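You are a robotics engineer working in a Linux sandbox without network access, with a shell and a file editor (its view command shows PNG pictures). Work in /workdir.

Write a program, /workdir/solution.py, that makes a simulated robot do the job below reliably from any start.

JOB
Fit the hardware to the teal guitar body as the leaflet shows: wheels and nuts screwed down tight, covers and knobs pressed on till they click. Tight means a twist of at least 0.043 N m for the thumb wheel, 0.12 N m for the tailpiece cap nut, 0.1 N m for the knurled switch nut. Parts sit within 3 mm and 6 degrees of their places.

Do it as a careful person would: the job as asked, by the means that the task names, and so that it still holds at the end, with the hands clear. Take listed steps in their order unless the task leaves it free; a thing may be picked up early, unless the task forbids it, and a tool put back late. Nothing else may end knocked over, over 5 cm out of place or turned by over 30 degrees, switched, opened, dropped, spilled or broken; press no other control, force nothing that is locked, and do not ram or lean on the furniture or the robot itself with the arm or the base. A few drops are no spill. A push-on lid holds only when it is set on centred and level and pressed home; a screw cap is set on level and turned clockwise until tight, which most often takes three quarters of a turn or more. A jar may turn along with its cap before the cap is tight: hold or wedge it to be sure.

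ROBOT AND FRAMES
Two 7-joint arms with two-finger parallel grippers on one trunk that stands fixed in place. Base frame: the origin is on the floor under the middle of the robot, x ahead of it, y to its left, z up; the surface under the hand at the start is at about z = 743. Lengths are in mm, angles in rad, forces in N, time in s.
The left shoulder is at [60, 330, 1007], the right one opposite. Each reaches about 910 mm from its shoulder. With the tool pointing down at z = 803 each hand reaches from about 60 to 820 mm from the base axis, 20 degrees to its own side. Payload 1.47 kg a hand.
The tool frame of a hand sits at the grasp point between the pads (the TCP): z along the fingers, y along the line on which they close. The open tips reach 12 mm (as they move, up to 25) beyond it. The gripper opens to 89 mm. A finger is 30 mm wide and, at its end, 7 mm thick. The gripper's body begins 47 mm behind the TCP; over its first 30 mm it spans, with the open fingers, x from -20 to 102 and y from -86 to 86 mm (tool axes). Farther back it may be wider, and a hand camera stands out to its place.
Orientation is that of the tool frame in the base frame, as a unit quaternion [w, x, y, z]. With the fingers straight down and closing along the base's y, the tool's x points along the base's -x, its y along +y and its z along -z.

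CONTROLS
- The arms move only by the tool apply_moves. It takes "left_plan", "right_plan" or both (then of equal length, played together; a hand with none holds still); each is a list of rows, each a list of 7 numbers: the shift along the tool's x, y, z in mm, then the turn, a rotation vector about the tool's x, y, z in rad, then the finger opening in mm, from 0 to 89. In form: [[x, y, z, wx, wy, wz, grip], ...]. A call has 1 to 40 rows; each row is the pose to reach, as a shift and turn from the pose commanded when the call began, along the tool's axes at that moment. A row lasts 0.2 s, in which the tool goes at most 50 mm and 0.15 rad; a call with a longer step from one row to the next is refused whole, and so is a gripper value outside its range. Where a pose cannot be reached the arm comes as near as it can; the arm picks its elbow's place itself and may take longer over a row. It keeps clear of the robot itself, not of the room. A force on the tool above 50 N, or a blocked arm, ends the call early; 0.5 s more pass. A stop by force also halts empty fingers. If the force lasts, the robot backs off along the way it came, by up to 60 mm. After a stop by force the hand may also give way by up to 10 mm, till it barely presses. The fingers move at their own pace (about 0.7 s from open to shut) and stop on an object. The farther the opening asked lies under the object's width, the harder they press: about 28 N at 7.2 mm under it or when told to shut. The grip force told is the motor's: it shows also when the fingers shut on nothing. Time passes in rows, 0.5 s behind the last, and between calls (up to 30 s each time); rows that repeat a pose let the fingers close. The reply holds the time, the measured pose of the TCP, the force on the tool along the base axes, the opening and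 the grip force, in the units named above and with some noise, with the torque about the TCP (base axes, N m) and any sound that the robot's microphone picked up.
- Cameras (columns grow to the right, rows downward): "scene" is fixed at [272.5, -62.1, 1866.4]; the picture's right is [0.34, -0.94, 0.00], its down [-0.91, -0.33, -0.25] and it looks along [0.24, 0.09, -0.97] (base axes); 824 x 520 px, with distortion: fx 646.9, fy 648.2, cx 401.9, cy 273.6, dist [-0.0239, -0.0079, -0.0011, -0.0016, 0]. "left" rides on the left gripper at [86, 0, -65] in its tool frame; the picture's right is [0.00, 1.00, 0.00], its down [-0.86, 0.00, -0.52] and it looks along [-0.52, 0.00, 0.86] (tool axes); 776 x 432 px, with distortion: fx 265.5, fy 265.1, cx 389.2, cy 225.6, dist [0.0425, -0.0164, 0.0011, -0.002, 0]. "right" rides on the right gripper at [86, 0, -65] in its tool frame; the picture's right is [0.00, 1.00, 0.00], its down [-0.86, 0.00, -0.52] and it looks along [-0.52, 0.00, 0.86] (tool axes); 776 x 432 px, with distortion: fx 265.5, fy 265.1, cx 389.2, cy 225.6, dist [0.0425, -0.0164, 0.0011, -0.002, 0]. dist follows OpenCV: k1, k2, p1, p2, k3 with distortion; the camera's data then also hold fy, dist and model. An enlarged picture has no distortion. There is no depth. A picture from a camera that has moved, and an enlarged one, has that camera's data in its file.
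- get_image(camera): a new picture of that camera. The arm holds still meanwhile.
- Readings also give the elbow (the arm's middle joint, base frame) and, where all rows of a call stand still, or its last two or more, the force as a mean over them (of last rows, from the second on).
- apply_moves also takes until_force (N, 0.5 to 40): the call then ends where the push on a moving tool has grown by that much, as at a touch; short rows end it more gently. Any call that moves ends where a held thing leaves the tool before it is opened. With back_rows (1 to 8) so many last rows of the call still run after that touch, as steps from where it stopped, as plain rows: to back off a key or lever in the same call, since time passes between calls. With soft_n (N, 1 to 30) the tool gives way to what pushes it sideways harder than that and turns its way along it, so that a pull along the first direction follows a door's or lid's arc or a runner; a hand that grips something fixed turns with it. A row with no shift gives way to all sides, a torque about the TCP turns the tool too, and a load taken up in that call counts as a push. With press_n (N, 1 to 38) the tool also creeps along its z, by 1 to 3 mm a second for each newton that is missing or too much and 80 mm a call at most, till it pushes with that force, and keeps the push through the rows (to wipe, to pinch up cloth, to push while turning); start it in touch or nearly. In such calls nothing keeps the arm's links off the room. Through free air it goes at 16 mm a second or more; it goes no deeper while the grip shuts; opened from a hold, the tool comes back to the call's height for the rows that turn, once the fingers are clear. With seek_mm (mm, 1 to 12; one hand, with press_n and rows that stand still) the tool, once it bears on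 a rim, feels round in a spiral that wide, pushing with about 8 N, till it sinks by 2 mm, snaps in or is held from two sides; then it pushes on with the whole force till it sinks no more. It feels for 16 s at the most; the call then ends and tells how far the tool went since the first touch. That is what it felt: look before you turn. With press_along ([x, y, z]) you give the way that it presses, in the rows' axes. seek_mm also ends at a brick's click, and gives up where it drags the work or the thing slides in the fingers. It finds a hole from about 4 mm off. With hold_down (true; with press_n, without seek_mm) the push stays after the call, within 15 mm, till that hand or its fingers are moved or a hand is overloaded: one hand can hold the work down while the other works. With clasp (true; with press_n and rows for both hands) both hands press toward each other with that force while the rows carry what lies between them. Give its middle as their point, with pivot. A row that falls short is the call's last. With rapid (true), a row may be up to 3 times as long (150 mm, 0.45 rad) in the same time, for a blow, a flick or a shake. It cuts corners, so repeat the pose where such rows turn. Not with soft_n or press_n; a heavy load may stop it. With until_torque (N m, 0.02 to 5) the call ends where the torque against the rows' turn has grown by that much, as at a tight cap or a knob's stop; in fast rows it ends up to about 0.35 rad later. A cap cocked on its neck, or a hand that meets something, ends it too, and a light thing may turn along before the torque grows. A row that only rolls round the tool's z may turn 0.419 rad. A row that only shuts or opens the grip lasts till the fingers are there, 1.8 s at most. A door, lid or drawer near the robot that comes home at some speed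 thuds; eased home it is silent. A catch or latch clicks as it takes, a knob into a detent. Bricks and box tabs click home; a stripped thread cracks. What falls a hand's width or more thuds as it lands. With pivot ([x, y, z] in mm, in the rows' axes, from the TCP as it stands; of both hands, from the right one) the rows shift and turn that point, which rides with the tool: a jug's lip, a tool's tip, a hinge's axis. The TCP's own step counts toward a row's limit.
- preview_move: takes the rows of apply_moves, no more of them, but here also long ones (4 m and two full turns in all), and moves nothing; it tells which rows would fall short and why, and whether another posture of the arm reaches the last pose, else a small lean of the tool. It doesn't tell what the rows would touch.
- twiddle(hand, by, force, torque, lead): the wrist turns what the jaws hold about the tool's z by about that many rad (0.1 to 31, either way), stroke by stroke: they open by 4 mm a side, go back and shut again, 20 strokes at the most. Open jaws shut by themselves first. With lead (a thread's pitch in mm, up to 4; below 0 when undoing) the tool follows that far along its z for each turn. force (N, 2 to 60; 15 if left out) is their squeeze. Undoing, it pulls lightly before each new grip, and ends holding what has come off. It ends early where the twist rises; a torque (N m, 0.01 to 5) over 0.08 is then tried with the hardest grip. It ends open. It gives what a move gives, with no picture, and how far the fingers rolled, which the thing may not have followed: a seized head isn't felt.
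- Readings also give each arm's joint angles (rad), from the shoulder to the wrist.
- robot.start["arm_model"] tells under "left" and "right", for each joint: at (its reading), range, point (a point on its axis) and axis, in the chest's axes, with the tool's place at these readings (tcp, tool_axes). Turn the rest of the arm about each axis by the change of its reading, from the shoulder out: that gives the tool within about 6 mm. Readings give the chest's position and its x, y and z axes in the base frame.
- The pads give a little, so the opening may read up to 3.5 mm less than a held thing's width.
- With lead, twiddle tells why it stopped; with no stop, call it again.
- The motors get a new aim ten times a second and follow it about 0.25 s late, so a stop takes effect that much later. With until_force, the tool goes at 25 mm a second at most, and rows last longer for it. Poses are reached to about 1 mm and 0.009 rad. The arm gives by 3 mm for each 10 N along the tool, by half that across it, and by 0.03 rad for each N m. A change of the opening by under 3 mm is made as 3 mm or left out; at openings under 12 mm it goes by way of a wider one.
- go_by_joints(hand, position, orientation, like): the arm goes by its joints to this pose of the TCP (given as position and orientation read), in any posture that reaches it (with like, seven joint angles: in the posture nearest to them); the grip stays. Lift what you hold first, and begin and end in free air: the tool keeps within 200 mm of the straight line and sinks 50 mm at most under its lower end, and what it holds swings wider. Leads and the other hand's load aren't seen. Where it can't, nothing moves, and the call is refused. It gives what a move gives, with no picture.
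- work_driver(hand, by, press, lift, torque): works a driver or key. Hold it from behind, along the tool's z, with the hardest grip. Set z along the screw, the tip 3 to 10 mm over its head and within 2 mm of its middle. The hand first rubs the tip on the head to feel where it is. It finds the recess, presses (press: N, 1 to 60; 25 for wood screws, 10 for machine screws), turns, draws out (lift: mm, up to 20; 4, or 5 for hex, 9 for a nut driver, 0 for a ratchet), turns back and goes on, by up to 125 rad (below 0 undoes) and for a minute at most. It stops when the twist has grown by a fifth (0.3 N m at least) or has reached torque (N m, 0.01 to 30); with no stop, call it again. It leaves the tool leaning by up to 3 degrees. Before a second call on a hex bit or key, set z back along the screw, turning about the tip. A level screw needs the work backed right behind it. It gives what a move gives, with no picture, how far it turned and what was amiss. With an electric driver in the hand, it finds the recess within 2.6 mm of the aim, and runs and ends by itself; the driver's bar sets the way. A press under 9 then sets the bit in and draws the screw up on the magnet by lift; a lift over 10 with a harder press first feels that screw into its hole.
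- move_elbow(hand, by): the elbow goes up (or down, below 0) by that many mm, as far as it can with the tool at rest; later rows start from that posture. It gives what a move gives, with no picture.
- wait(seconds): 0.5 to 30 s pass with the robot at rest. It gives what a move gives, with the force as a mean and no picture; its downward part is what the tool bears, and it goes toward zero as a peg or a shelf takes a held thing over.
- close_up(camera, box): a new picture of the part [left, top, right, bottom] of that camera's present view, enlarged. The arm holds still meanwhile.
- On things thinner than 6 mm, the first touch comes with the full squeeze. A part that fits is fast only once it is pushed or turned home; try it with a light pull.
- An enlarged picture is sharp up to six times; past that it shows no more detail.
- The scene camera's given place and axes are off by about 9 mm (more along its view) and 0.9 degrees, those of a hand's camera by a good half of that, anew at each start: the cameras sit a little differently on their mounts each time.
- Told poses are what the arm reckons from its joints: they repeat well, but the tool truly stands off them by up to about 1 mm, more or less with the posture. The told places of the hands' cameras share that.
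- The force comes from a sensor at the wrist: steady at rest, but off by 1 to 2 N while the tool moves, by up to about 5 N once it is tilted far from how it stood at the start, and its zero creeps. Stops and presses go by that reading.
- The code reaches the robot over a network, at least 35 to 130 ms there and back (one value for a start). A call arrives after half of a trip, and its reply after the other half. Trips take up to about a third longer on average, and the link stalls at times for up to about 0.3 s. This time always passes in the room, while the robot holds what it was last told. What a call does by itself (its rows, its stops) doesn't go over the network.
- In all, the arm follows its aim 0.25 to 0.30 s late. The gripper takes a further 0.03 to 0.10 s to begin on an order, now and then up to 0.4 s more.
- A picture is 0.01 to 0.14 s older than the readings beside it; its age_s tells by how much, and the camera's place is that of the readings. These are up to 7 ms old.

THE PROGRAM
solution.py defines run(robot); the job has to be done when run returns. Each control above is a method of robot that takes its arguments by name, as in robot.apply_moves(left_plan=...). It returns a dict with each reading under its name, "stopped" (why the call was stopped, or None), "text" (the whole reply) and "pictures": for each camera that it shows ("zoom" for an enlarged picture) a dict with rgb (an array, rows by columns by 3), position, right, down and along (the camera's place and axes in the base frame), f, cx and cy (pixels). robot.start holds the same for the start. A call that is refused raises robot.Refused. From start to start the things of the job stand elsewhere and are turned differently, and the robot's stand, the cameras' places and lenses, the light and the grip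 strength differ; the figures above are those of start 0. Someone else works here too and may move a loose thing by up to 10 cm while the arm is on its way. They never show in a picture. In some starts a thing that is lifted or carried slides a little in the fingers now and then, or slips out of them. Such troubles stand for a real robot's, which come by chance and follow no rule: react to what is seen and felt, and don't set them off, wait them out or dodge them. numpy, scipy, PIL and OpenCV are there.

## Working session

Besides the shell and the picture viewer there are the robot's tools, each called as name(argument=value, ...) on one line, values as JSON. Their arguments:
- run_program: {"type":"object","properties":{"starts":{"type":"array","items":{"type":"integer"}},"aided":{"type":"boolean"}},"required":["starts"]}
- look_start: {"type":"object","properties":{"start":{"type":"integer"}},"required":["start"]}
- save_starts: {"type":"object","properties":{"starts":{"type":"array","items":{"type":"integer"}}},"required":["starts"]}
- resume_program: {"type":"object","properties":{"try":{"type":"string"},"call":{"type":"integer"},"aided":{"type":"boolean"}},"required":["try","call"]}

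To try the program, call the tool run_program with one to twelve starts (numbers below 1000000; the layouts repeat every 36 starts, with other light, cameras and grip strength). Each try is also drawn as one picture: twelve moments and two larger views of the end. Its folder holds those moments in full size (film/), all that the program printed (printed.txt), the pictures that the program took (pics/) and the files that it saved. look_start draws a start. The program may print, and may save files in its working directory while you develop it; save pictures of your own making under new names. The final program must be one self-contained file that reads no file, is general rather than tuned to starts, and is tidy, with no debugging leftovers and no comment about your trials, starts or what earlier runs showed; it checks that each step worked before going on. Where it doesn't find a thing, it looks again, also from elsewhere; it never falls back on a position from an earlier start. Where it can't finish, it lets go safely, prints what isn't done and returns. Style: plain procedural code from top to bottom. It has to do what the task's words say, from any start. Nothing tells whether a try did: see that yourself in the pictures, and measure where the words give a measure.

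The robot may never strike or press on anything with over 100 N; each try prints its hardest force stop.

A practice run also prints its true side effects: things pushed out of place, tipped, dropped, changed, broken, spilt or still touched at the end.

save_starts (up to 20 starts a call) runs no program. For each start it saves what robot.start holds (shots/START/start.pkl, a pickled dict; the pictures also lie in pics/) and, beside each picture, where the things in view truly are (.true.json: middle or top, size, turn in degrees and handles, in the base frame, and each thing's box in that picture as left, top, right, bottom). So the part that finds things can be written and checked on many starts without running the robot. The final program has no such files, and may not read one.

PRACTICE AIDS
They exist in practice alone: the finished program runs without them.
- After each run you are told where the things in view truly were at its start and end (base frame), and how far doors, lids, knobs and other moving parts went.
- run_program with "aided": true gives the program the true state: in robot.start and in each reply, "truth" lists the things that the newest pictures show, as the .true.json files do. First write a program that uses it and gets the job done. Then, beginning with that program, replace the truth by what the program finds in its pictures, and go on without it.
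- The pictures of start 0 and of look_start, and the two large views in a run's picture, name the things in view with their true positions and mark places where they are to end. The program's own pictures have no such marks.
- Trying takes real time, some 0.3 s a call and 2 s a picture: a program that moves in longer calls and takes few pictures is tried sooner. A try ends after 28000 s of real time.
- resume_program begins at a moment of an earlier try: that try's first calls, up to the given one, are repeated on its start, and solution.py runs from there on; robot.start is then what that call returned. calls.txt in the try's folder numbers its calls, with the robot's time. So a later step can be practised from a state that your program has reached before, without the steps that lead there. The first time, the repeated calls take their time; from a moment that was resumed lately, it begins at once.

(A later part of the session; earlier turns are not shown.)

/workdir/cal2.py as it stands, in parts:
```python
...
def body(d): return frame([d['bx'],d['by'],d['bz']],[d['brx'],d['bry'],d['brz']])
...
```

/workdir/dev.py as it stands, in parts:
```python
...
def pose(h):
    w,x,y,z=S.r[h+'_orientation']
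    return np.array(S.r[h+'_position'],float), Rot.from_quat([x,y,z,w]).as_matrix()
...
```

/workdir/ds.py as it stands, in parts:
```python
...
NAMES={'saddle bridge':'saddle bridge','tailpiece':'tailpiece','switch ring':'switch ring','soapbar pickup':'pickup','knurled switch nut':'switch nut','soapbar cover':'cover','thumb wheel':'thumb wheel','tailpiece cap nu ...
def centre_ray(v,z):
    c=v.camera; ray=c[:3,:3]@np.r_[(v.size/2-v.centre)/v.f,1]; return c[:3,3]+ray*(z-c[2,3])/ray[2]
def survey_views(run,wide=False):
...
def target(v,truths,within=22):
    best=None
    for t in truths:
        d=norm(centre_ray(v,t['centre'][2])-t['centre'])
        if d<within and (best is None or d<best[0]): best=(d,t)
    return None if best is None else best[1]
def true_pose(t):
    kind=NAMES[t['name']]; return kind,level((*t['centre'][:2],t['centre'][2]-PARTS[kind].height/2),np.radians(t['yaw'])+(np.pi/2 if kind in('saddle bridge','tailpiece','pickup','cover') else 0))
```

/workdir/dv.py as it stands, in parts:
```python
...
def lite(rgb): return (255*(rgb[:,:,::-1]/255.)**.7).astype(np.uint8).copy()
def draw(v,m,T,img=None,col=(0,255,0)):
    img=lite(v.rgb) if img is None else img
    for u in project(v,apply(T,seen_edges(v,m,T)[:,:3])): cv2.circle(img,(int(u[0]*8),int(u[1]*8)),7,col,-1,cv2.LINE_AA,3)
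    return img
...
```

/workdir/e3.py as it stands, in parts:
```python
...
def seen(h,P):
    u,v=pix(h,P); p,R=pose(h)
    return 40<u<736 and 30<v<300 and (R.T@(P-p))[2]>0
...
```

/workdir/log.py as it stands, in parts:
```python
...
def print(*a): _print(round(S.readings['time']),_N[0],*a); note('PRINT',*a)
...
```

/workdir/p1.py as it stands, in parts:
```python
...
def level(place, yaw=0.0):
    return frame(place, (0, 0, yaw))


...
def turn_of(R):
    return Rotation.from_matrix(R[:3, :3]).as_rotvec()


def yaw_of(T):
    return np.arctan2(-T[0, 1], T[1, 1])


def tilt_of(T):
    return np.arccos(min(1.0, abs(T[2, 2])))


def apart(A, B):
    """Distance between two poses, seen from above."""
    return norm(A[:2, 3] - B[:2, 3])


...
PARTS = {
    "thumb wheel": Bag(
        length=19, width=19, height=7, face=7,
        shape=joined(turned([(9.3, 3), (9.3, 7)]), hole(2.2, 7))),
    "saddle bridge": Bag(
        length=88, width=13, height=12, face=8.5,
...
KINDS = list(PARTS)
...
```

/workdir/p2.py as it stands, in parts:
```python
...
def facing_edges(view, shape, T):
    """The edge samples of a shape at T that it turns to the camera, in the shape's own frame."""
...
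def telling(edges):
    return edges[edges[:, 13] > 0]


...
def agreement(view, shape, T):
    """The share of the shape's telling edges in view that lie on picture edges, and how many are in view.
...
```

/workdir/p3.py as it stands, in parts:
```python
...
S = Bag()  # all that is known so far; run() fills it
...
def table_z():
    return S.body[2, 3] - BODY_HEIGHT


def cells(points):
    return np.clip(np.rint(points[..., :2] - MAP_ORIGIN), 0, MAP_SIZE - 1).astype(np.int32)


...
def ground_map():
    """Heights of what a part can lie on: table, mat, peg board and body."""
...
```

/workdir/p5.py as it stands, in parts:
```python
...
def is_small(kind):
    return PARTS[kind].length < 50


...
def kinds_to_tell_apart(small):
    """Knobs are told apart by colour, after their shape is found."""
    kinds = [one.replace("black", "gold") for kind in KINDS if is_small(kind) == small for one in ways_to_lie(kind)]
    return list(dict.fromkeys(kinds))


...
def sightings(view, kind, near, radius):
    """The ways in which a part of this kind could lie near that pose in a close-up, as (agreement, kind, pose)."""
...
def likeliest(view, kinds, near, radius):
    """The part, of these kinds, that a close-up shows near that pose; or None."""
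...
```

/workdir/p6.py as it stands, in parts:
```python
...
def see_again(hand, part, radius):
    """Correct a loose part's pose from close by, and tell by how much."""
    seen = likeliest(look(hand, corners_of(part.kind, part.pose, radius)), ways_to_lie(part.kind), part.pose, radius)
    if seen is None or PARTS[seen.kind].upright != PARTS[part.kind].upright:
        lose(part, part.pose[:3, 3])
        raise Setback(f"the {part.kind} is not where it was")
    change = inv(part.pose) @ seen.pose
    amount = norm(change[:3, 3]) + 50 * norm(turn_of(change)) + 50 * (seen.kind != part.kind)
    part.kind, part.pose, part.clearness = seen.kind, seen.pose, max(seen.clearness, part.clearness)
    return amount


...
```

```bash
cd /workdir && cat p7.py p9.py log.py inj.py e17.py ds.py t18.py ld.py tr
```

```text
# ---------------------------------------------------------------- checking and making fast

FAINT = ("saddle bridge", "tailpiece")  # their edges show poorly against bright metal


def hand_over(step, z, opening):
    """Bring a hand upright over the seat, its finger tips z above the body. Tells which hand.

    Screwing swings the elbow about, so it falls to the right hand, which is far from the wall.
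    """
    for hand in ("right", "left") if step.thread else sorted(HANDS, key=lambda one: S.tool[one][2, 3]):
        place = apply(S.body, (*step.at, z + tip_reach(opening)))
        goals = [pointing_down(place, yaw_of(S.body) + turn) for turn in turns_of(step.kind)]
        goals = [T for T in goals if strain(hand, shifted(T, -z * UP), z) is not None]
        goals.sort(key=lambda T: strain(hand, T, 0) + 3 * abs(wrap(yaw_of(T) - yaw_of(S.tool[hand]))))
        if goals:
            use(hand)
            try:
                travel(hand, goals[:8], opening=opening)
            except NoWay:
                continue
            return hand
    raise Setback(f"no hand gets over the seat of the {step.kind}")


def inspect(step):
    """Look at a seat. Tells the hand, and the part's pose on the body if the part is on that seat."""
    size = PARTS[step.kind]
    for attempt in range(2):
        hand = hand_over(step, max(step.entry, step.taken + size.height) + 15, min(size.width + 30, 89))
        if see_body(hand) or attempt:
            break
        follow_body(hand)
    seat_pose = S.body @ frame((*step.at, step.home))
    view = look(hand, np.r_[corners_of(step.kind, seat_pose, 8), corners_of(step.kind, shifted(seat_pose, 10 * UP), 8)])
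    view.blockers += carried(body_shape(), S.body).solids
    found = []
    for rise in np.arange(0, min(step.entry, step.taken + 6) - step.home + 0.1, 1.5):
        spin = 1e-4 if is_round(step.kind) else 0.02
        T = fit([view], size.shape, seat_pose @ frame(rise * UP), (0.15, 0.15, 2, 0.03, 0.03, spin), (1.2, 1, 0.8, 0.6, 0.5, 0.4))
        found.append((agreement(view, size.shape, T)[0], T))
    share, T = max(found, key=lambda one: one[0])
    S.last_share = share
    return hand, inv(S.body) @ T if share > (0.4 if step.kind in FAINT else 0.61) else None


def is_home(step, T):
    return T is not None and abs(T[2, 3] - step.home) < 2.2 and tilt_of(T) < 0.1


def upright_at(step, z, heading):
    """The tool pose upright over the seat, with the TCP z above the body."""
    return pointing_down(apply(S.body, (*step.at, z)), heading)


def screw(hand, step, T):
    """Turn the part that sits on its thread at T till it is tight. Tells whether the twist rose as asked."""
    grip, thread, z = GRIPS[step.kind], step.thread, T[2, 3]
    opening, heading, above_top = round(grip.width + 8, 1), yaw_of(S.aimed[hand]), PARTS[step.kind].height + 2

    def grip_at(z):
        return upright_at(step, max(z + grip.low, thread.floor) + tip_reach(grip.width), heading)

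    S.opening[hand] = opening
    settle_on(hand, shifted(grip_at(z), above_top * UP))
    if lower(hand, above_top) and S.tool[hand][2, 3] > grip_at(z)[2, 3] + 1.5:
        raise Setback(f"a finger met something beside the {step.kind}")
    for _ in range(thread.turns + 2):
        reply = call("twiddle", hand=hand, by=2 * np.pi, force=15, torque=thread.torque, lead=thread.lead)
        S.aimed[hand], gripped = S.tool[hand], abs(width(hand) - opening - 1) < 3.5
        tight = gripped and "rose to the torque" in reply["text"]
        if tight or reply["stopped"] or not gripped:
            break
        z = max(step.home, z - thread.lead)
        settle_on(hand, grip_at(z), within=1.0)
    rise(hand, 35)
    return tight


def push_home(hand, step, T):
    """Press on the part that sits on its seat at T with the tips of the shut fingers."""
    S.opening[hand] = 12
    top = T[2, 3] + PARTS[step.kind].height + tip_reach(12)
    settle_on(hand, upright_at(step, top + 5, yaw_of(S.aimed[hand])))
    if lower(hand, 10):
        press(hand, (15, 25, 34))
    rise(hand, 35)


# ---------------------------------------------------------------- the job

def begin(robot):
    start = robot.start
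    S.robot, S.readings, S.arm_model = robot, start, start["arm_model"]
    S.chest = frame(start["chest position"], turn_of(np.transpose(start["chest axes"])))
    S.tool = {hand: tool_in(start, hand) for hand in HANDS}
    S.aimed = dict(S.tool)
    S.opening = {hand: 89 for hand in HANDS}
    S.held = {hand: None for hand in HANDS}
    S.in_hand = {}
    S.lens = {hand: view_of(start["pictures"][hand]) for hand in HANDS}
    S.mount = {hand: inv(S.tool[hand]) @ S.lens[hand].told for hand in HANDS}
    S.body = S.mat = S.board = S.leaflet = None
    S.body_by = {}  # the arms reckon places a little differently
    S.leaflet_clearness = 0
    S.wall, S.wall_seen = SHOULDER["left"][1] + 150, False
    S.loose, S.fitted = [], []
    S.fallen, S.missed = set(), set()  # kinds of which a part may have fallen, or was looked for in vain
    S.lost_at = (550, 200)
    S.clicks = 0


def first_view(hand):
    start = S.robot.start
    return hand_view(hand, start["pictures"][hand], tool_in(start, hand), start[hand + "_grip_width"])


def get_bearings():
    """Find the body, calibrate both hand cameras on it, and find the parts and what stands around."""
    S.body = body_in(first_view("right"))
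    for hand in ("right", "left"):
        for attempt in range(3):
            try:
                if S.body is None or attempt:
                    use(hand)
                    S.body = find_body(hand)
                calibrate(hand)
                break
            except Setback as why:
                print(why)
        else:
            raise Stuck(f"the {hand} camera cannot be calibrated on the guitar body")
        note_surroundings(first_view(hand))
        search([(x, y, 1010) for x, y in VIEWPOINTS[hand]], lambda: False)
    search(MORE_VIEWPOINTS, all_found)


def holder():
    return next((hand for hand in HANDS if S.held[hand] is not None), None)


def draw_back():
    """After a setback: note a part that has left the fingers, and lift the working hand clear."""
    hand = min(HANDS, key=lambda one: S.tool[one][2, 3])
    if S.held[hand] is not None:
        pause(hand)
        try:
            check_hold(hand)
        except Setback as why:
            print(why)
    room = headroom(widened(obstacle_map(), 10), S.tool[hand], carried_points(hand, S.opening[hand]))
    if room < 10:
        rise(hand, min(10 - room, 50), step=5)


def take_upright(step):
    """Take a part for this step; one that has fallen over is stood up first. Tells with which hand."""
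    for _ in range(6):
        hand = holder() or take(find(step.kind), step)
        if is_upright(S.held[hand].kind):
            return hand
        lay_aside(hand)
    raise Setback(f"the {step.kind} does not stay upright")


def fit_part(step):
    """Do one step of the leaflet; after a setback, look how things stand and go on from there."""
    S.clicks, clumsy, maybe_seated = 0, 0, False
    for attempt in range(16):
        try:
            if attempt:
                draw_back()
            if clumsy >= 2 and holder():
                lay_aside(holder())
                clumsy = 0
            hand, T = inspect(step) if maybe_seated and not holder() else (None, None)
            if T is None:
                hand = take_upright(step)
                S.clicks, maybe_seated = 0, True
                seat(hand, step)
                hand, T = inspect(step)
            if T is None:
                S.fallen.add(step.kind)
                raise Setback(f"the {step.kind} is not on its seat")
            if step.thread:
                if not screw(hand, step, T):
                    raise Setback(f"the {step.kind} is not tight yet")
                hand, T = inspect(step)
            elif step.clicks and not S.clicks:
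                push_home(hand, step, T)
                hand, T = inspect(step)
            if not is_home(step, T):
                raise Setback(f"the {step.kind} is not home")
            S.fitted.append(new_part(step.kind, None, 1, level((*step.at, step.home), np.pi * round(yaw_of(T) / np.pi))))
            return
        except Setback as why:
            print(why)
            clumsy += holder() is not None
    raise Stuck(f"the {step.kind} could not be fitted")


def clear_away():
    """Lay down what is held, and take both hands away from the work."""
    for action in (draw_back, lambda: holder() and lay_aside(holder()), lambda: park("right"), lambda: park("left")):
        try:
            action()
        except Setback as why:
            print(why)


def run(robot):
    begin(robot)
    try:
        get_bearings()
        for step in STEPS:
            fit_part(step)
        print("All the hardware is fitted.")
    except Stuck as why:
        print(f"Stopped: {why}. Not fitted: {', '.join(step.kind for step in STEPS[len(S.fitted):])}.")
    clear_away()


import pickle as _pk, time as _tm, inspect as _ins, sys as _sys
LOG=[]; _N=[0]; _TR=[None]; _F=open('trace.txt','w')
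def fmt(T): return f"{np.round(T[:3,3],2).tolist()} {np.round(turn_of(T),3).tolist()}"
_print=print
def note(*a): _print(*a,file=_F,flush=True)
def _where():
    f=_sys._getframe(2); out=[]
    while f and len(out)<4:
        if f.f_code.co_name not in('run','_run','_w','fit_part','resume','go','play','move','<module>','_run_code','_run_module_as_main'): out.append(f.f_code.co_name)
        f=f.f_back
    return '<'.join(out)
_call=call
def call(control,**a):
    try: r=_call(control,**a)
    except Exception as e: note('REFUSED',control,e); raise
    _N[0]+=1; w=_where()
    if r.get('truth') is not None: _TR[0]=r['truth']
    for k,p in (r.get('pictures') or {}).items():
        if control=='close_up' and 'survey' in w and not (KEEP_ALL or S.fallen): continue
        p=dict(p); p['rgb']=cv2.imencode('.png',p['rgb'])[1]; p['hand']=a.get('camera'); p['tag']=w; p['n']=_N[0]; p['mount']=S.mount[a['camera']].copy() if a.get('camera') in S.mount else None
        p['r']={k:v for k,v in S.readings.items() if k not in('pictures','text','arm_model','truth')}; p['truth']=r.get('truth'); p['S']=_pk.dumps(_state()); LOG.append(p)
    h=a.get('hand') or a.get('camera') or ('left' if 'left_plan' in a else 'right')
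    if control in('get_image','close_up'):
        if not (control=='close_up' and 'survey' in w): note(_N[0],control,h,w)
    else:
        extra=' | '.join(l for l in r['text'].split('\n') if not l.startswith(('left','right','chest','time','hardest','stops so')))
        note(_N[0],r['time'],control[:7],h[0],w,r[h+'_position'],'F',r[h+'_wrist_force'],'M',r[h+'_wrist_torque'],'w',r[h+'_grip_width'],'hd',round(yaw_of(S.tool[h]),2),'j3/7',r[h+'_joint angles'][2],r[h+'_joint angles'][6],'gap',round(wall_gap(*arm_at('left',joint_angles('left'))[:2])),extra.replace('the force on the tool changed by as much as was asked; the commanded pose now lies on the row\'s line, as far along as the tool got','TOUCH'))
    return r
KEEP_ALL=False
def _state():
    d={k:v for k,v in S.__dict__.items() if k not in('robot','readings','lens')}
    d['lens']={h:Bag(f=v.f,centre=v.centre,size=v.size) for h,v in S.lens.items()}
    d['readings']={k:v for k,v in S.readings.items() if k not in('pictures','text','arm_model','truth')}
    return d
def checkpoint(tag):
    note('CHECKPOINT',tag,_N[0]); _pk.dump(_state(),open(f'state_{_N[0]}.pkl','wb'))
def restore(robot,path,n):
    S.__dict__.update(_pk.load(open(f'/workdir/{path}/state_{n}.pkl','rb'))); S.robot=robot; _N[0]=n; S.__dict__.setdefault('fallen',set()); S.__dict__.setdefault('missed',set())
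def dump(): _pk.dump(LOG,open('log.pkl','wb'))
def _trace(name,after):
    f=globals()[name]
    def _w(*a,**k):
        r=f(*a,**k); note('   >',name,after(r,*a,**k)); return r
    globals()[name]=_w
_trace('see_again',lambda r,h,p,rad:f'{p.kind} change {r:.2f} clear {p.clearness:.2f} {fmt(p.pose)}')
_trace('see_body',lambda r,h:f'{r} {S.body_share:.2f} {fmt(S.body)}')
_trace('aim',lambda r,h,st:f'share {S.last_share:.2f} hand {fmt(S.in_hand[h]@FINGERS_DOWN)} body {fmt(S.body)} part-on-body {fmt(inv(S.body)@S.tool[h]@S.in_hand[h])}')
_trace('ease_down',lambda r,h,st:f'{r} {fmt(inv(S.body)@S.tool[h]@S.in_hand[h])}')
_trace('catch_thread',lambda r,h:f'{r}')
_trace('approach',lambda r,p,st:f'{p.kind} {r[0]} cost {r[1].cost:.0f} pitch {r[1].pitch} opening {r[1].opening} {fmt(p.pose)}')
_trace('inspect',lambda r,st:f'{st.kind} share {S.last_share:.2f} {None if r[1] is None else fmt(r[1])} TRUTH '+str([(t['name'][-6:],t['centre'],t.get('yaw'),t.get('tilt'),t.get('foot_top_z')) for t in (_TR[0] or []) if st.kind.split()[-1] in t['name'] and norm(np.array(t['centre'][:2])-apply(S.body,(*st.at,0))[:2])<20]))
_run=run
def print(*a): _print(round(S.readings['time']),_N[0],*a); note('PRINT',*a)
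_fit_part=fit_part
def fit_part(step):
    checkpoint(f'{len(S.fitted)} {step.kind}'); _fit_part(step); dump()
def resume(robot,path,n,last=16):
    restore(robot,path,n)
    try:
        for step in STEPS[len(S.fitted):last]: fit_part(step)
    except Stuck as why: print('STUCK',why)
    clear_away()
def run(robot):
    try: (go if 'go' in globals() else _run)(robot)
    except Exception as e:
        import traceback; note(traceback.format_exc()); _print('CRASH',repr(e)[:150],[(f.name,f.lineno) for f in traceback.extract_tb(e.__traceback__)][-4:])
    finally: dump()

import random as _rd
INJECT=[0.0]; _R=_rd.Random(0); DROPS=[]
_call2=call
def call(control,**a):
    hand='left' if 'left_plan' in a else 'right'
    f=_sys._getframe(1); names=[]
    while f: names.append(f.f_code.co_name); f=f.f_back
    if control=='apply_moves' and S.held[hand] is not None and 'travel' in names and 'bring' in names and len(a[hand+'_plan'])>4 and _R.random()<INJECT[0]:
        plan=a[hand+'_plan']; k=_R.randrange(0,len(plan)-2); g=plan[0][6]; kind=S.held[hand].kind
        plan=[list(r) for r in plan[:k+3]]
        for r in plan[k:]: r[6]=g+14
        before={i:t for i,t in enumerate(S.robot.get_image(camera='scene')['truth'])}
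        _call2(control,**{hand+'_plan':plan}); r=dict(_call2(control,**{hand+'_plan':[[0,0,0,0,0,0,g]]*3})); r['stopped']='injected slip'
        S.readings=r; S.robot.wait(seconds=2); _N[0]+=2
        note('INJECTED',kind,k,len(a[hand+'_plan']),fmt(S.tool[hand])); DROPS.append((kind,S.tool[hand][:3,3].copy()))
        return r
    return _call2(control,**a)
def go(robot):
    begin(robot)
    try:
        get_bearings(); INJECT[0]=1; _R.seed(int(S.loose[0].pose[0,3]*10)); out=[]
        for step in STEPS:
            try:
                if not loose(step.kind): continue
                hand=take(loose(step.kind)[0],step)
                for _ in range(2): call('get_image',camera=hand); break
                prev=_TR[0]; p0=S.tool[hand][:3,3].copy()
                try: bring(hand,step)
                except Setback: pass
                S.held[hand]=None; p=S.tool[hand][:3,3].copy(); rise(hand,120,step=40)
                call('get_image',camera='scene'); tr=list(_TR[0]); call('get_image',camera=hand); tr+=_TR[0]
                known=[q.pose[:2,3] for q in S.loose]
                c=[t for t in tr if step.kind.split()[-1] in t['name'] and all(norm(np.array(t['centre'][:2])-k)>6 for k in known)]
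                if not c: note('DROP',step.kind,'unseen'); continue
                t=min(c,key=lambda t:norm(np.array(t['centre'][:2])-p[:2]))
                note('DROP',step.kind,'tilt',t['tilt'],'dist',round(norm(np.array(t['centre'][:2])-p[:2])),'z',t['foot_top_z'],'from',np.round(p),'at',t['centre'],'body',np.round(apply(inv(S.body),t['centre'])))
                S.loose.append(new_part('gold knob' if is_small(step.kind) else 'pickup',level((*t['centre'][:2],t['foot_top_z'][1]-PARTS['gold knob' if is_small(step.kind) else 'pickup'].height),np.radians(t['yaw'])),-1))
            except Setback as why:
                note('SETBACK',why); draw_back()
                if holder(): let_go(holder())
    except Stuck as why: print('STUCK',why)
    INJECT[0]=0; clear_away()
# dataset of close-ups of loose parts: (run, tag, state, picture, hand, tool, opening, truths)
import glob, json
from PIL import Image
NAMES={'saddle bridge':'saddle bridge','tailpiece':'tailpiece','switch ring':'switch ring','soapbar pickup':'pickup','knurled switch nut':'switch nut','soapbar cover':'cover','thumb wheel':'thumb wheel','tailpiece cap nut':'cap nut','gold knob':'gold knob','black knob':'black knob'}
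def centre_ray(v,z):
    c=v.camera; ray=c[:3,:3]@np.r_[(v.size/2-v.centre)/v.f,1]; return c[:3,3]+ray*(z-c[2,3])/ray[2]
def survey_views(run,wide=False):
    L=load(run); k=min(n for n in L if 'see_again' in L[n]['tag']); truths={}
    for n in L:
        if n<k:
            for t in L[n]['truth'] or []: truths[(t['name'],*np.round(np.array(t['centre'])/8))]=t
    m0={}
    for n in L:
        if n<=k and L[n]['hand'] in HANDS: v,h=get(L,n); m0[h]=inv(v.tool)@view_of({**L[n],'rgb':v.rgb}).told
    get(L,k); S.loose=[]; hand=None; cal=[L[n]['position'] for n in L if 'calibrate' in L[n]['tag']]
    for f in sorted(glob.glob(f'runs/{run}/pics/*.json'),key=lambda f:int(f.split('/')[-1].split('_')[0]))[3:]:
        p=json.load(open(f))
        if norm(np.subtract(p['position'],L[k]['position']))<.5: break
        if 'zoom' not in f: hand=f.split('_')[-1][:-5]
        if hand is None or any(norm(np.subtract(p['position'],c))<.5 for c in cal) or ('zoom' in f)==wide: continue
        p['rgb']=np.array(Image.open(f[:-4]+'png').convert('RGB')); told=frame(p['position'],turn_of(np.c_[p['right'],p['down'],p['along']]))
        yield f.split('/')[-1],hand_view(hand,p,told@inv(m0[hand]),89),list(truths.values())
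def again_views(run):
    L=load(run)
    for n,p in L.items():
        if 'see_again' in p['tag']:
            v,h=get(L,n); yield n,v,p['truth']
def target(v,truths,within=22):
    best=None
    for t in truths:
        d=norm(centre_ray(v,t['centre'][2])-t['centre'])
        if d<within and (best is None or d<best[0]): best=(d,t)
    return None if best is None else best[1]
def true_pose(t):
    kind=NAMES[t['name']]; return kind,level((*t['centre'][:2],t['centre'][2]-PARTS[kind].height/2),np.radians(t['yaw'])+(np.pi/2 if kind in('saddle bridge','tailpiece','pickup','cover') else 0))
exec(open('ld.py').read())
import re
for run in sys.argv[1:]:
    L=load(run); n=0
    for line in open(f'runs/{run}/trace.txt'):
        if line[0].isdigit(): n=int(line.split()[0])
        m=re.search('no hand can get at the (.*)',line)
        if m:
            k=max(i for i in L if i<=n); get(L,k); kind=m.group(1); step=[s for s in STEPS if s.kind==kind][0]
            for part in loose(kind):
                o={h:grasps(h,part,step) for h in HANDS}
                near=[(q.kind,q.clearness,round(apart(q.pose,part.pose))) for q in S.loose if q is not part and apart(q.pose,part.pose)<90]
                seat=[(q.kind,q.clearness) for q in S.loose if norm(q.pose[:2,3]-apply(S.body,(*step.at,0))[:2])<70]
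                print(run,n,kind,round(part.clearness,2),np.round(part.pose[:3,3]),{h:(len(g),round(g[0].cost),g[0].pitch) if g else None for h,g in o.items()},'near',near,'at seat',seat)
for f in ('p1','p2','p3','p4','p5','p6','p7','p9','dv'): exec(open(f+'.py').read())
def load(run):
    return {p['n']:p for p in pickle.load(open(f'runs/{run}/log.pkl','rb'))}
def get(L,n):
    p=dict(L[n]); S.fallen=set(); S.missed=set(); S.__dict__.update(pickle.loads(p['S'])); p['rgb']=cv2.imdecode(p['rgb'],1); h=p['hand']
    if h=='scene': return view_of(p),h
    return hand_view(h,p,S.tool[h],width(h)),h
def fmt(T): return f"{np.round(T[:3,3],2).tolist()} {np.round(turn_of(T),3).tolist()}"
#!/bin/bash
# tr RUN from to : compact trace
awk -v a=$2 -v b=$3 '{ if ($1 ~ /^[0-9]+$/) n=$1; if (n>=a && n<=b) print }' /workdir/runs/$1/trace.txt | sed -E 's/ apply_m / /; s/ M \[[^]]*\]//; s/ hd .* gap -?[0-9]+//; s/<[a-z_<]*//; s/stopped in row ([0-9]+) \([a-z]+ hand\):/r\1/; s/, /,/g' | grep -v -E '^[0-9]+ (close_up|get_image)' | cut -c1-${4:-200}
```

```bash
cd /workdir && python3 - <<'E'
s=open('p6.py').read()
s=s.replace("amount = norm(change[:3, 3]) + 50 * norm(turn_of(change)) + 50 * (seen.kind != part.kind)","amount = norm(change[:3, 3]) + PARTS[part.kind].length / 2 * norm(turn_of(change)) + 50 * (seen.kind != part.kind)")
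open('p6.py','w').write(s)
E
ls runs | tr '\n' ' '; grep -n "no hand\|SETBACK" runs/030_start1*/trace.txt | head -40; python3 t18.py 030_start13 030_start14 030_start15 030_start17
```

```text
002_start0 003_start0 004_start0 005_start0 006_start0 007_start0 007_start1 007_start13 007_start3 007_start6 007_start9 008_start0 009_start0 010_start0 011_start0 012_start0 013_start0 014_start0 015_start0 015_start13 016_start0 017_start0 018_start0 019_start1 019_start13 019_start16 019_start2 020_start0 020_start1 021_start0 022_start0 023_start0 023_start1 023_start2 023_start3 023_start4 023_start5 023_start6 023_start7 024_start3 025_start0 025_start1 025_start2 025_start3 025_start4 025_start5 025_start6 025_start7 026_start2 027_start0 027_start1 027_start10 027_start11 027_start12 027_start3 027_start4 027_start5 027_start6 027_start7 027_start8 027_start9 028_start2 029_start2 029_start3 029_start4 029_start5 030_start13 030_start14 030_start15 030_start16 030_start17 030_start18 runs/030_start13/trace.txt:142:SETBACK the cap nut has moved
runs/030_start13/trace.txt:160:SETBACK the cap nut does not lie still
runs/030_start13/trace.txt:181:SETBACK no hand can get at the switch nut
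runs/030_start13/trace.txt:203:SETBACK no hand can get at the pickup
runs/030_start13/trace.txt:224:SETBACK no hand can get at the cover
runs/030_start14/trace.txt:158:SETBACK no hand can get at the switch ring
runs/030_start14/trace.txt:159:SETBACK no hand can get at the switch nut
runs/030_start14/trace.txt:182:SETBACK no hand can get at the pickup
runs/030_start14/trace.txt:183:SETBACK no hand can get at the cover
runs/030_start14/trace.txt:184:SETBACK no hand can get at the cover
runs/030_start15/trace.txt:123:SETBACK no hand can get at the cap nut
runs/030_start15/trace.txt:252:SETBACK no hand can get at the cover
runs/030_start16/trace.txt:86:SETBACK the saddle bridge is not where it was
runs/030_start16/trace.txt:173:SETBACK the switch nut is not where it was
runs/030_start17/trace.txt:226:SETBACK no hand can get at the pickup
runs/030_start17/trace.txt:247:SETBACK no hand can get at the cover
030_start13 275 switch nut 0.93 [582. 288. 752.] {'left': None, 'right': None} near [('cap nut', 1.0, 64), ('pickup', -1, 35)] at seat []
030_start13 293 pickup 0.67 [ 412. -271.  749.] {'left': (10, 3, 0), 'right': (7, 3, 0)} near [] at seat []
030_start13 293 pickup -1 [616. 278. 737.] {'left': (7, 3, 0), 'right': None} near [('cap nut', 1.0, 86)] at seat []
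030_start13 293 pickup -1 [539. 105. 774.] {'left': (6, 7, 0), 'right': (6, 5, 0)} near [('gold knob', -1, 82), ('gold knob', -1, 63)] at seat []
030_start13 310 cover 0.94 [821. 311. 739.] {'left': (9, 109, 0.15), 'right': None} near [('gold knob', 1.0, 84)] at seat []
030_start14 354 switch ring 0.94 [507. 302. 756.] {'left': None, 'right': None} near [('switch nut', 0.8856907543004401, 50), ('pickup', -1, 49)] at seat []
030_start14 354 switch nut 0.89 [505. 251. 754.] {'left': None, 'right': None} near [('switch ring', 0.9375, 50), ('pickup', -1, 22), ('gold knob', -1, 74)] at seat []
030_start14 373 pickup 1.0 [670. 395. 740.] {'left': (6, 8, 0), 'right': None} near [] at seat []
030_start14 373 pickup 0.99 [ 510. -353.  741.] {'left': (4, 189, 0.6), 'right': (7, 2, 0)} near [] at seat []
030_start14 373 pickup -1 [484. 259. 754.] {'left': (6, 4, 0), 'right': (5, 25, 0.15)} near [] at seat []
030_start14 373 cover 1.0 [ 722. -278.  741.] {'left': None, 'right': (8, 12, 0)} near [] at seat []
030_start14 373 cover 1.0 [802. 292. 740.] {'left': (9, 54, -0.3), 'right': None} near [] at seat []
030_start14 373 cover 1.0 [ 722. -278.  741.] {'left': None, 'right': (8, 12, 0)} near [] at seat []
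030_start14 373 cover 1.0 [802. 292. 740.] {'left': (9, 54, -0.3), 'right': None} near [] at seat []
030_start15 240 cap nut 1.0 [769. 227. 740.] {'left': None, 'right': None} near [('pickup', -1, 39)] at seat []
030_start15 240 cap nut 0.97 [358. 297. 740.] {'left': (10, 1, 0), 'right': (10, 0, 0)} near [('black knob', 0.920077332288514, 88), ('gold knob', -1, 74)] at seat []
030_start15 348 cover 0.6 [ 644. -283.  740.] {'left': (1, 146, 0.6), 'right': (6, 7, 0)} near [] at seat []
030_start17 308 pickup 0.99 [ 338. -343.  740.] {'left': (8, 24, 0.15), 'right': (10, 5, 0)} near [] at seat []
030_start17 308 pickup -1 [420. 287. 739.] {'left': (6, 7, 0), 'right': (8, 28, 0.15)} near [('gold knob', 0.9683285785152619, 71)] at seat []
030_start17 308 pickup -1 [509.  68. 774.] {'left': (10, 22, 0), 'right': (10, 22, 0)} near [('gold knob', -1, 67), ('gold knob', -1, 87), ('gold knob', -1, 44)] at seat []
030_start17 325 cover 1.0 [678. 298. 740.] {'left': (6, 6, 0), 'right': None} near [('gold knob', -1, 82)] at seat []
```

```bash
cd /workdir && for s in 13 14 15 17; do echo == $s; grep -B1 "no hand" runs/030_start$s/trace.txt | cut -c1-200; done
```

```text
== 13
DROP switch ring tilt 0 dist 54 z [785.0, 787.0] from [605.  71. 838.] at [599.0, 125.0, 786.0] body [ 60. 145.   1.]
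SETBACK no hand can get at the switch nut
--
DROP pickup tilt 0 dist 60 z [785.0, 807.0] from [ 533. -118.  834.] at [530.0, -178.0, 796.0] body [ -10. -158.   11.]
SETBACK no hand can get at the pickup
--
DROP cover tilt 0 dist 43 z [740.0, 754.0] from [ 682. -236.  823.] at [707.0, -271.0, 747.0] body [ 167. -251.  -38.]
SETBACK no hand can get at the cover
== 14
DROP cap nut tilt 0 dist 66 z [785.0, 800.0] from [532.  36. 843.] at [495.0, 90.0, 792.0] body [  4. 159.   5.]
SETBACK no hand can get at the switch ring
SETBACK no hand can get at the switch nut
--
DROP pickup tilt 0 dist 30 z [785.0, 807.0] from [492. -70. 836.] at [478.0, -97.0, 796.0] body [-13. -28.  10.]
SETBACK no hand can get at the pickup
SETBACK no hand can get at the cover
SETBACK no hand can get at the cover
== 15
DROP tailpiece tilt 0 dist 60 z [743.0, 755.0] from [549. 174. 828.] at [577.0, 228.0, 749.0] body [ 87. 248. -37.]
SETBACK no hand can get at the cap nut
--
DROP cover tilt 0 dist 66 z [740.0, 754.0] from [704. 278. 792.] at [741.0, 333.0, 747.0] body [251. 352. -39.]
SETBACK no hand can get at the cover
== 17
DROP pickup tilt 0 dist 53 z [785.0, 807.0] from [ 490. -145.  834.] at [491.0, -198.0, 796.0] body [   0. -128.   11.]
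SETBACK no hand can get at the pickup
--
DROP cover tilt 8 dist 59 z [740.0, 759.0] from [ 591. -238.  828.] at [618.0, -290.0, 749.0] body [ 127. -220.  -36.]
SETBACK no hand can get at the cover
```

```bash
cd /workdir && cat t17.py | head -30; cat t19.py | head -40; cat t23.py | head -30; cat t15.py | head -30
```

```text
exec(open('ld.py').read())
ims=[]
for run in sys.argv[1:]:
    L=load(run)
    for n,p in L.items():
        if p['tag'].startswith('look<show') and p['f']>400:
            v,h=get(L,n); c=v.camera; ray=c[:3,:3]@np.r_[(v.size/2-v.centre)/v.f,1]; P=c[:3,3]+ray*(S.body[2,3]+6-c[2,3])/ray[2]
            t=min(p['truth'],key=lambda t:norm(np.array(t['centre'])-P))
            if t['tilt']<20: continue
            S.fallen=set(KINDS); near=level((*t['centre'][:2],S.body[2,3]))
            found=sorted([o for k in kinds_to_tell_apart(True) for o in sightings(v,k,near,14)],key=lambda o:-o[0])
            best={}
            for o in found: best.setdefault(o[1],o)
            print(run,n,t['name'],t['centre'],t['tilt'],t['yaw'],[(k,round(o[0],2)) for k,o in list(best.items())[:4]],fmt(found[0][2]))
            im=draw(v,PARTS[found[0][1]].shape,found[0][2]); x0=(im.shape[1]-432)//2
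            ims+= [lite(v.rgb)[:,x0:x0+432],im[:,x0:x0+432]]; cv2.putText(ims[-1],f'{run} {n}',(5,20),0,.6,(0,255,255),1)
while len(ims)%4: ims.append(0*ims[0])
cv2.imwrite('tmp/a.png',np.vstack([np.hstack(ims[i:i+4]) for i in range(0,len(ims),4)]))
exec(open('ld.py').read())
L=load('030_start16'); v,h=get(L,208); part=loose('saddle bridge')[0]; print(fmt(part.pose),part.clearness,S.fallen)
for o in sightings(v,'saddle bridge',part.pose,14): print(o[0],o[1],fmt(o[2]))
H=bearing_map('saddle bridge'); print(levels_under('saddle bridge',part.pose,H))
x,y=part.pose[:2,3]; flat=flattened(v,table_z(),(x-70,x+70,y-70,y+70),.7)
print([(round(s,2),fmt(T)) for s,T in candidates(flat,PARTS['saddle bridge'].shape,9.5,yaw_of(part.pose)+np.arange(-.3,.31,.03),5,.1)])
T=fit([v],PARTS['saddle bridge'].shape,part.pose,(5,5,.6,.004,.004,.1),(2,1.5,1,.8,.6,.5,.4)); print(fmt(T),agreement(v,PARTS['saddle bridge'].shape,T))
cv2.imwrite('tmp/a.png',draw(v,PARTS['saddle bridge'].shape,T))
for run in('030_start13','030_start14','030_start15','030_start16','030_start17','030_start18'):
    L=load(run); k=min(n for n in L if 'see_again' in L[n]['tag']); get(L,k)
    print(run,[(p.kind,round(float(p.clearness),2),np.round(p.pose[:3,3]).astype(int).tolist()) for p in S.loose if p.clearness<.8 or p.pose[2,3]>757 or not is_small(p.kind)],len(S.loose))
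exec(open('ld.py').read()); exec(open('ds.py').read())
ims=[]
for name,v,tr in survey_views('030_start14'):
    if norm(centre_ray(v,750)[:2]-(668,398))<40:
        near=level((670,395,740),np.radians(-151+90))
        for k in('pickup','saddle bridge'):
            f=sightings(v,k,near,16)
            if f:
                o=max(f,key=lambda o:o[0]); print(name,k,o[0],fmt(o[2]),agreement(v,PARTS[k].shape,o[2]))
                if k=='pickup': ims.append(draw(v,PARTS[k].shape,o[2]))
L=load('030_start18')
ns=[n for n in L if L[n]['hand'] in HANDS and L[n]['tag'].startswith('call') and 'look' not in L[n]['tag']]
for n in ns:
    for t in L[n]['truth']:
        if 'wheel' in t['name'] and t['tilt']>170 and len(ims)<4:
            v,h=get(L,n); u=project(v,np.array(t['centre'])).astype(int); d=norm(v.camera[:3,3]-t['centre'])
            if d<230 and in_picture(v,u,30): print(n,d); ims.append(cv2.resize(lite(v.rgb)[u[1]-22:u[1]+22,u[0]-39:u[0]+39],ims[0].shape[1::-1],interpolation=cv2.INTER_CUBIC))
if len(ims)%2: ims.append(0*ims[0])
cv2.imwrite('tmp/a.png',np.vstack([np.hstack(ims[i:i+2]) for i in range(0,len(ims),2)]))
exec(open('ld.py').read())
from multiprocessing import Pool
def share_of(v,step,block=True):
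    size=PARTS[step.kind]; seat_pose=S.body@frame((*step.at,step.home)); b=list(v.blockers)
    if block: v.blockers=b+carried(body_shape(),S.body).solids
    found=[]
    for rise in np.arange(0, min(step.entry, step.taken + 6) - step.home + 0.1, 1.5):
        spin = 1e-4 if is_round(step.kind) else 0.02
        T = fit([v], size.shape, seat_pose @ frame(rise * UP), (0.15, 0.15, 2, 0.03, 0.03, spin), (1.2, 1, 0.8, 0.6, 0.5, 0.4))
        found.append((*agreement(v, size.shape, T), T))
    v.blockers=b
    return max(found,key=lambda o:o[0])
def one(run):
    L=load(run); out=[]
    for n,p in L.items():
        if p['tag'].startswith('look<inspect'):
            v,h=get(L,n); k=len(S.fitted); step=STEPS[k]
            out.append((step.kind,'pos',share_of(v,step)[0],share_of(v,step,False)[0],run,n))
            for later in STEPS[k+1:]:
                if norm(np.subtract(later.at,step.at))<45 and later.kind!=step.kind and (later.kind,step.kind) in (('cap nut','tailpiece'),('switch nut','switch ring'),('cover','pickup'),('saddle bridge','thumb wheel')):
                    out.append((later.kind,'neg',share_of(v,later)[0],0,run,n))
        elif p['tag'].startswith('look<aim'):
            v,h=get(L,n); step=STEPS[len(S.fitted)]; v.blockers+=held_solids(h)
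            r=share_of(v,step); out.append((step.kind,'negaim',r[0],r[1],run,n))
    return out
if __name__=='__main__':
    import glob
    runs=[r.split('/')[1] for r in sorted(glob.glob(f'runs/{sys.argv[1]}_start*'))]
    R=sum(Pool(6).map(one,runs),[])
    for k in KINDS:
```

```bash
cd /workdir && cat > t24.py <<'E'
# replay the survey close-ups: classification and pose error
exec(open('ld.py').read()); exec(open('ds.py').read())
from multiprocessing import Pool
import time
def one(run):
    out=[]
    for name,v,tr in survey_views(run):
        t=target(v,tr)
        small_view=v.f>1200
        if t is not None and t['name'] in NAMES:
            kind,T=true_pose(t); near=level((*centre_ray(v,t['centre'][2])[:2],T[2,3]),yaw_of(T)); 
            if apart(near,T)>14: continue
            t0=time.time(); p=likeliest(v,kinds_to_tell_apart(is_small(kind)),near,16)
            err=None if p is None else (p.pose[:3,3]+PARTS[p.kind].height/2*p.pose[:3,2]-t['centre']).round(1).tolist()
            out.append(('T',run,name,kind,None if p is None else p.kind,None if p is None else round(p.clearness,2),err,t['tilt'],None if p is None else round(np.degrees(tilt_of(p.pose))),round(time.time()-t0,2)))
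        elif target(v,tr,45) is None:
            for z in (table_z(),S.body[2,3]):
                near=level((*centre_ray(v,z+8)[:2],z))
                if abs(ground_map()[tuple(cells(near[:3,3]))]-z)>20: continue
                p=likeliest(v,kinds_to_tell_apart(True),near,16)
                out.append(('F',run,name,None if p is None else (p.kind,round(p.clearness,2),p.pose[:3,3].round().tolist())))
    return out
if __name__=='__main__':
    R=sum(Pool(2).map(one,sys.argv[1:]),[])
    T=[r for r in R if r[0]=='T']
    print(len(T),'targets; mean time',np.mean([r[-1] for r in T]))
    for k in KINDS: print(k,sum(r[3]==k for r in T),np.percentile([r[5] or 0 for r in T if r[3]==k],[0,10,50]).round(2))
    for r in T:
        if r[3]!=r[4] or norm(r[6])>3.5 or abs(r[7]-r[8])>3 or r[5]<.6: print(r[1:])
    F=[r for r in R if r[0]=='F']; print(len(F),'empty')
    for r in F:
        if r[3]: print(r[1:])
E
export OMP_NUM_THREADS=1 OPENBLAS_NUM_THREADS=1; time python3 t24.py 030_start1{3,4,5,6,7,8} 2>&1 | tail -50
```

```text
94 targets; mean time 0.19287234042553195
thumb wheel 10 [0.73 0.78 0.87]
saddle bridge 5 [0.78 0.81 0.89]
tailpiece 9 [0.54 0.57 0.7 ]
cap nut 12 [0.97 0.97 0.97]
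switch ring 6 [0.93 0.94 0.95]
switch nut 6 [0.85 0.87 0.91]
pickup 14 [0.89 0.9  0.99]
cover 12 [0.65 0.79 1.  ]
gold knob 10 [0.87 0.96 0.98]
black knob 10 [0.81 0.81 0.88]
('030_start17', '162_zoom.json', 'tailpiece', 'tailpiece', 0.54, [0.1, 0.5, -0.5], 0, 0, 0.22)
('030_start18', '174_zoom.json', 'tailpiece', 'tailpiece', 0.58, [1.3, 0.5, 0.1], 0, 0, 0.21)
692 empty
real	1m11.653s
user	2m0.332s
sys	0m9.801s
```

```bash
cd /workdir && export OMP_NUM_THREADS=1 OPENBLAS_NUM_THREADS=1; time python3 t24.py 027_start{0,1,3,4,5,6,7,8,9,10,11,12} 2>&1 | tail -40
cat > t25.py <<'E'
exec(open('ld.py').read()); exec(open('ds.py').read())
ims=[]
for a in sys.argv[1:]:
    run,f=a.split(':')
    for name,v,tr in survey_views(run):
        if name.startswith(f+'_'):
            t=target(v,tr); kind,T=true_pose(t); near=level((*centre_ray(v,t['centre'][2])[:2],T[2,3]),yaw_of(T))
            o=max(sightings(v,kind,near,16),key=lambda o:o[0]); print(o[0],agreement(v,PARTS[kind].shape,o[2]),len(telling(facing_edges(v,PARTS[kind].shape,o[2]))))
            ims.append(np.hstack([lite(v.rgb),draw(v,PARTS[kind].shape,o[2])]))
cv2.imwrite('tmp/a.png',np.vstack(ims))
E
python3 t25.py 030_start17:162 030_start18:174
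```

```text
160 targets; mean time 0.1605
thumb wheel 16 [0.69 0.76 0.85]
saddle bridge 11 [0.84 0.85 0.91]
tailpiece 12 [0.   0.06 0.74]
cap nut 17 [0.75 0.76 0.94]
switch ring 12 [0.   0.94 0.98]
switch nut 11 [0.   0.81 0.89]
pickup 25 [0.56 0.7  0.98]
cover 17 [0.7  0.75 1.  ]
gold knob 18 [0.87 0.91 0.97]
black knob 21 [0.55 0.79 0.84]
('027_start0', '026_zoom.json', 'pickup', 'pickup', 0.62, [12.3, 2.6, 9.0], 0, 3, 0.23)
('027_start0', '097_zoom.json', 'switch ring', None, None, None, 0, None, 0.1)
('027_start0', '099_zoom.json', 'switch nut', None, None, None, 0, None, 0.11)
('027_start0', '256_zoom.json', 'pickup', 'pickup', 0.56, [12.3, 0.6, 8.9], 0, 3, 0.24)
('027_start0', '281_zoom.json', 'pickup', 'pickup', 0.71, [16.5, 0.8, 8.9], 0, 3, 0.23)
('027_start1', '049_zoom.json', 'pickup', 'pickup', 0.7, [-1.4, -3.2, 0.3], 0, 1, 0.4)
('027_start1', '077_zoom.json', 'tailpiece', 'tailpiece', 0.59, [1.0, -1.8, -0.6], 0, 0, 0.17)
('027_start3', '049_zoom.json', 'thumb wheel', 'thumb wheel', 0.88, [0.0, -3.6, 0.7], 0, 0, 0.1)
('027_start7', '144_zoom.json', 'black knob', 'black knob', 0.55, [-1.2, -0.6, -0.3], 0, 0, 0.08)
('027_start8', '062_zoom.json', 'tailpiece', None, None, None, 0, None, 0.18)
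('027_start8', '082_zoom.json', 'tailpiece', None, None, None, 0, None, 0.22)
('027_start8', '102_zoom.json', 'thumb wheel', 'thumb wheel', 0.69, [-1.1, -0.5, -1.3], 5, 0, 0.12)
1181 empty
0.5413158170620742 (0.5413158170620742, 142) 142
0.5822368162320652 (0.5822368162320652, 142) 142
real	1m44.350s
user	3m4.512s
sys	0m13.774s
```

```bash
cd /workdir && python3 t25.py 030_start17:162 030_start18:174 027_start8:062 027_start8:082 027_start0:026 027_start0:097 027_start1:049 && python3 -c "
import cv2; a=cv2.imread('tmp/a.png'); cv2.imwrite('tmp/a.png',cv2.resize(a,None,fx=.62,fy=.62,interpolation=cv2.INTER_AREA))"
```

```text
0.5413158170620742 (0.5413158170620742, 142) 142
0.5822368162320652 (0.5822368162320652, 142) 142
0.47627112047715975 (0.47627112047715975, 140) 140
0.488790707652221 (0.488790707652221, 142) 142
0.6220390752638737 (0.6220390752638737, 204) 204
0.29465693462422204 (0.29465693462422204, 96) 96
0.7015453959283158 (0.7015453959283158, 204) 204
```

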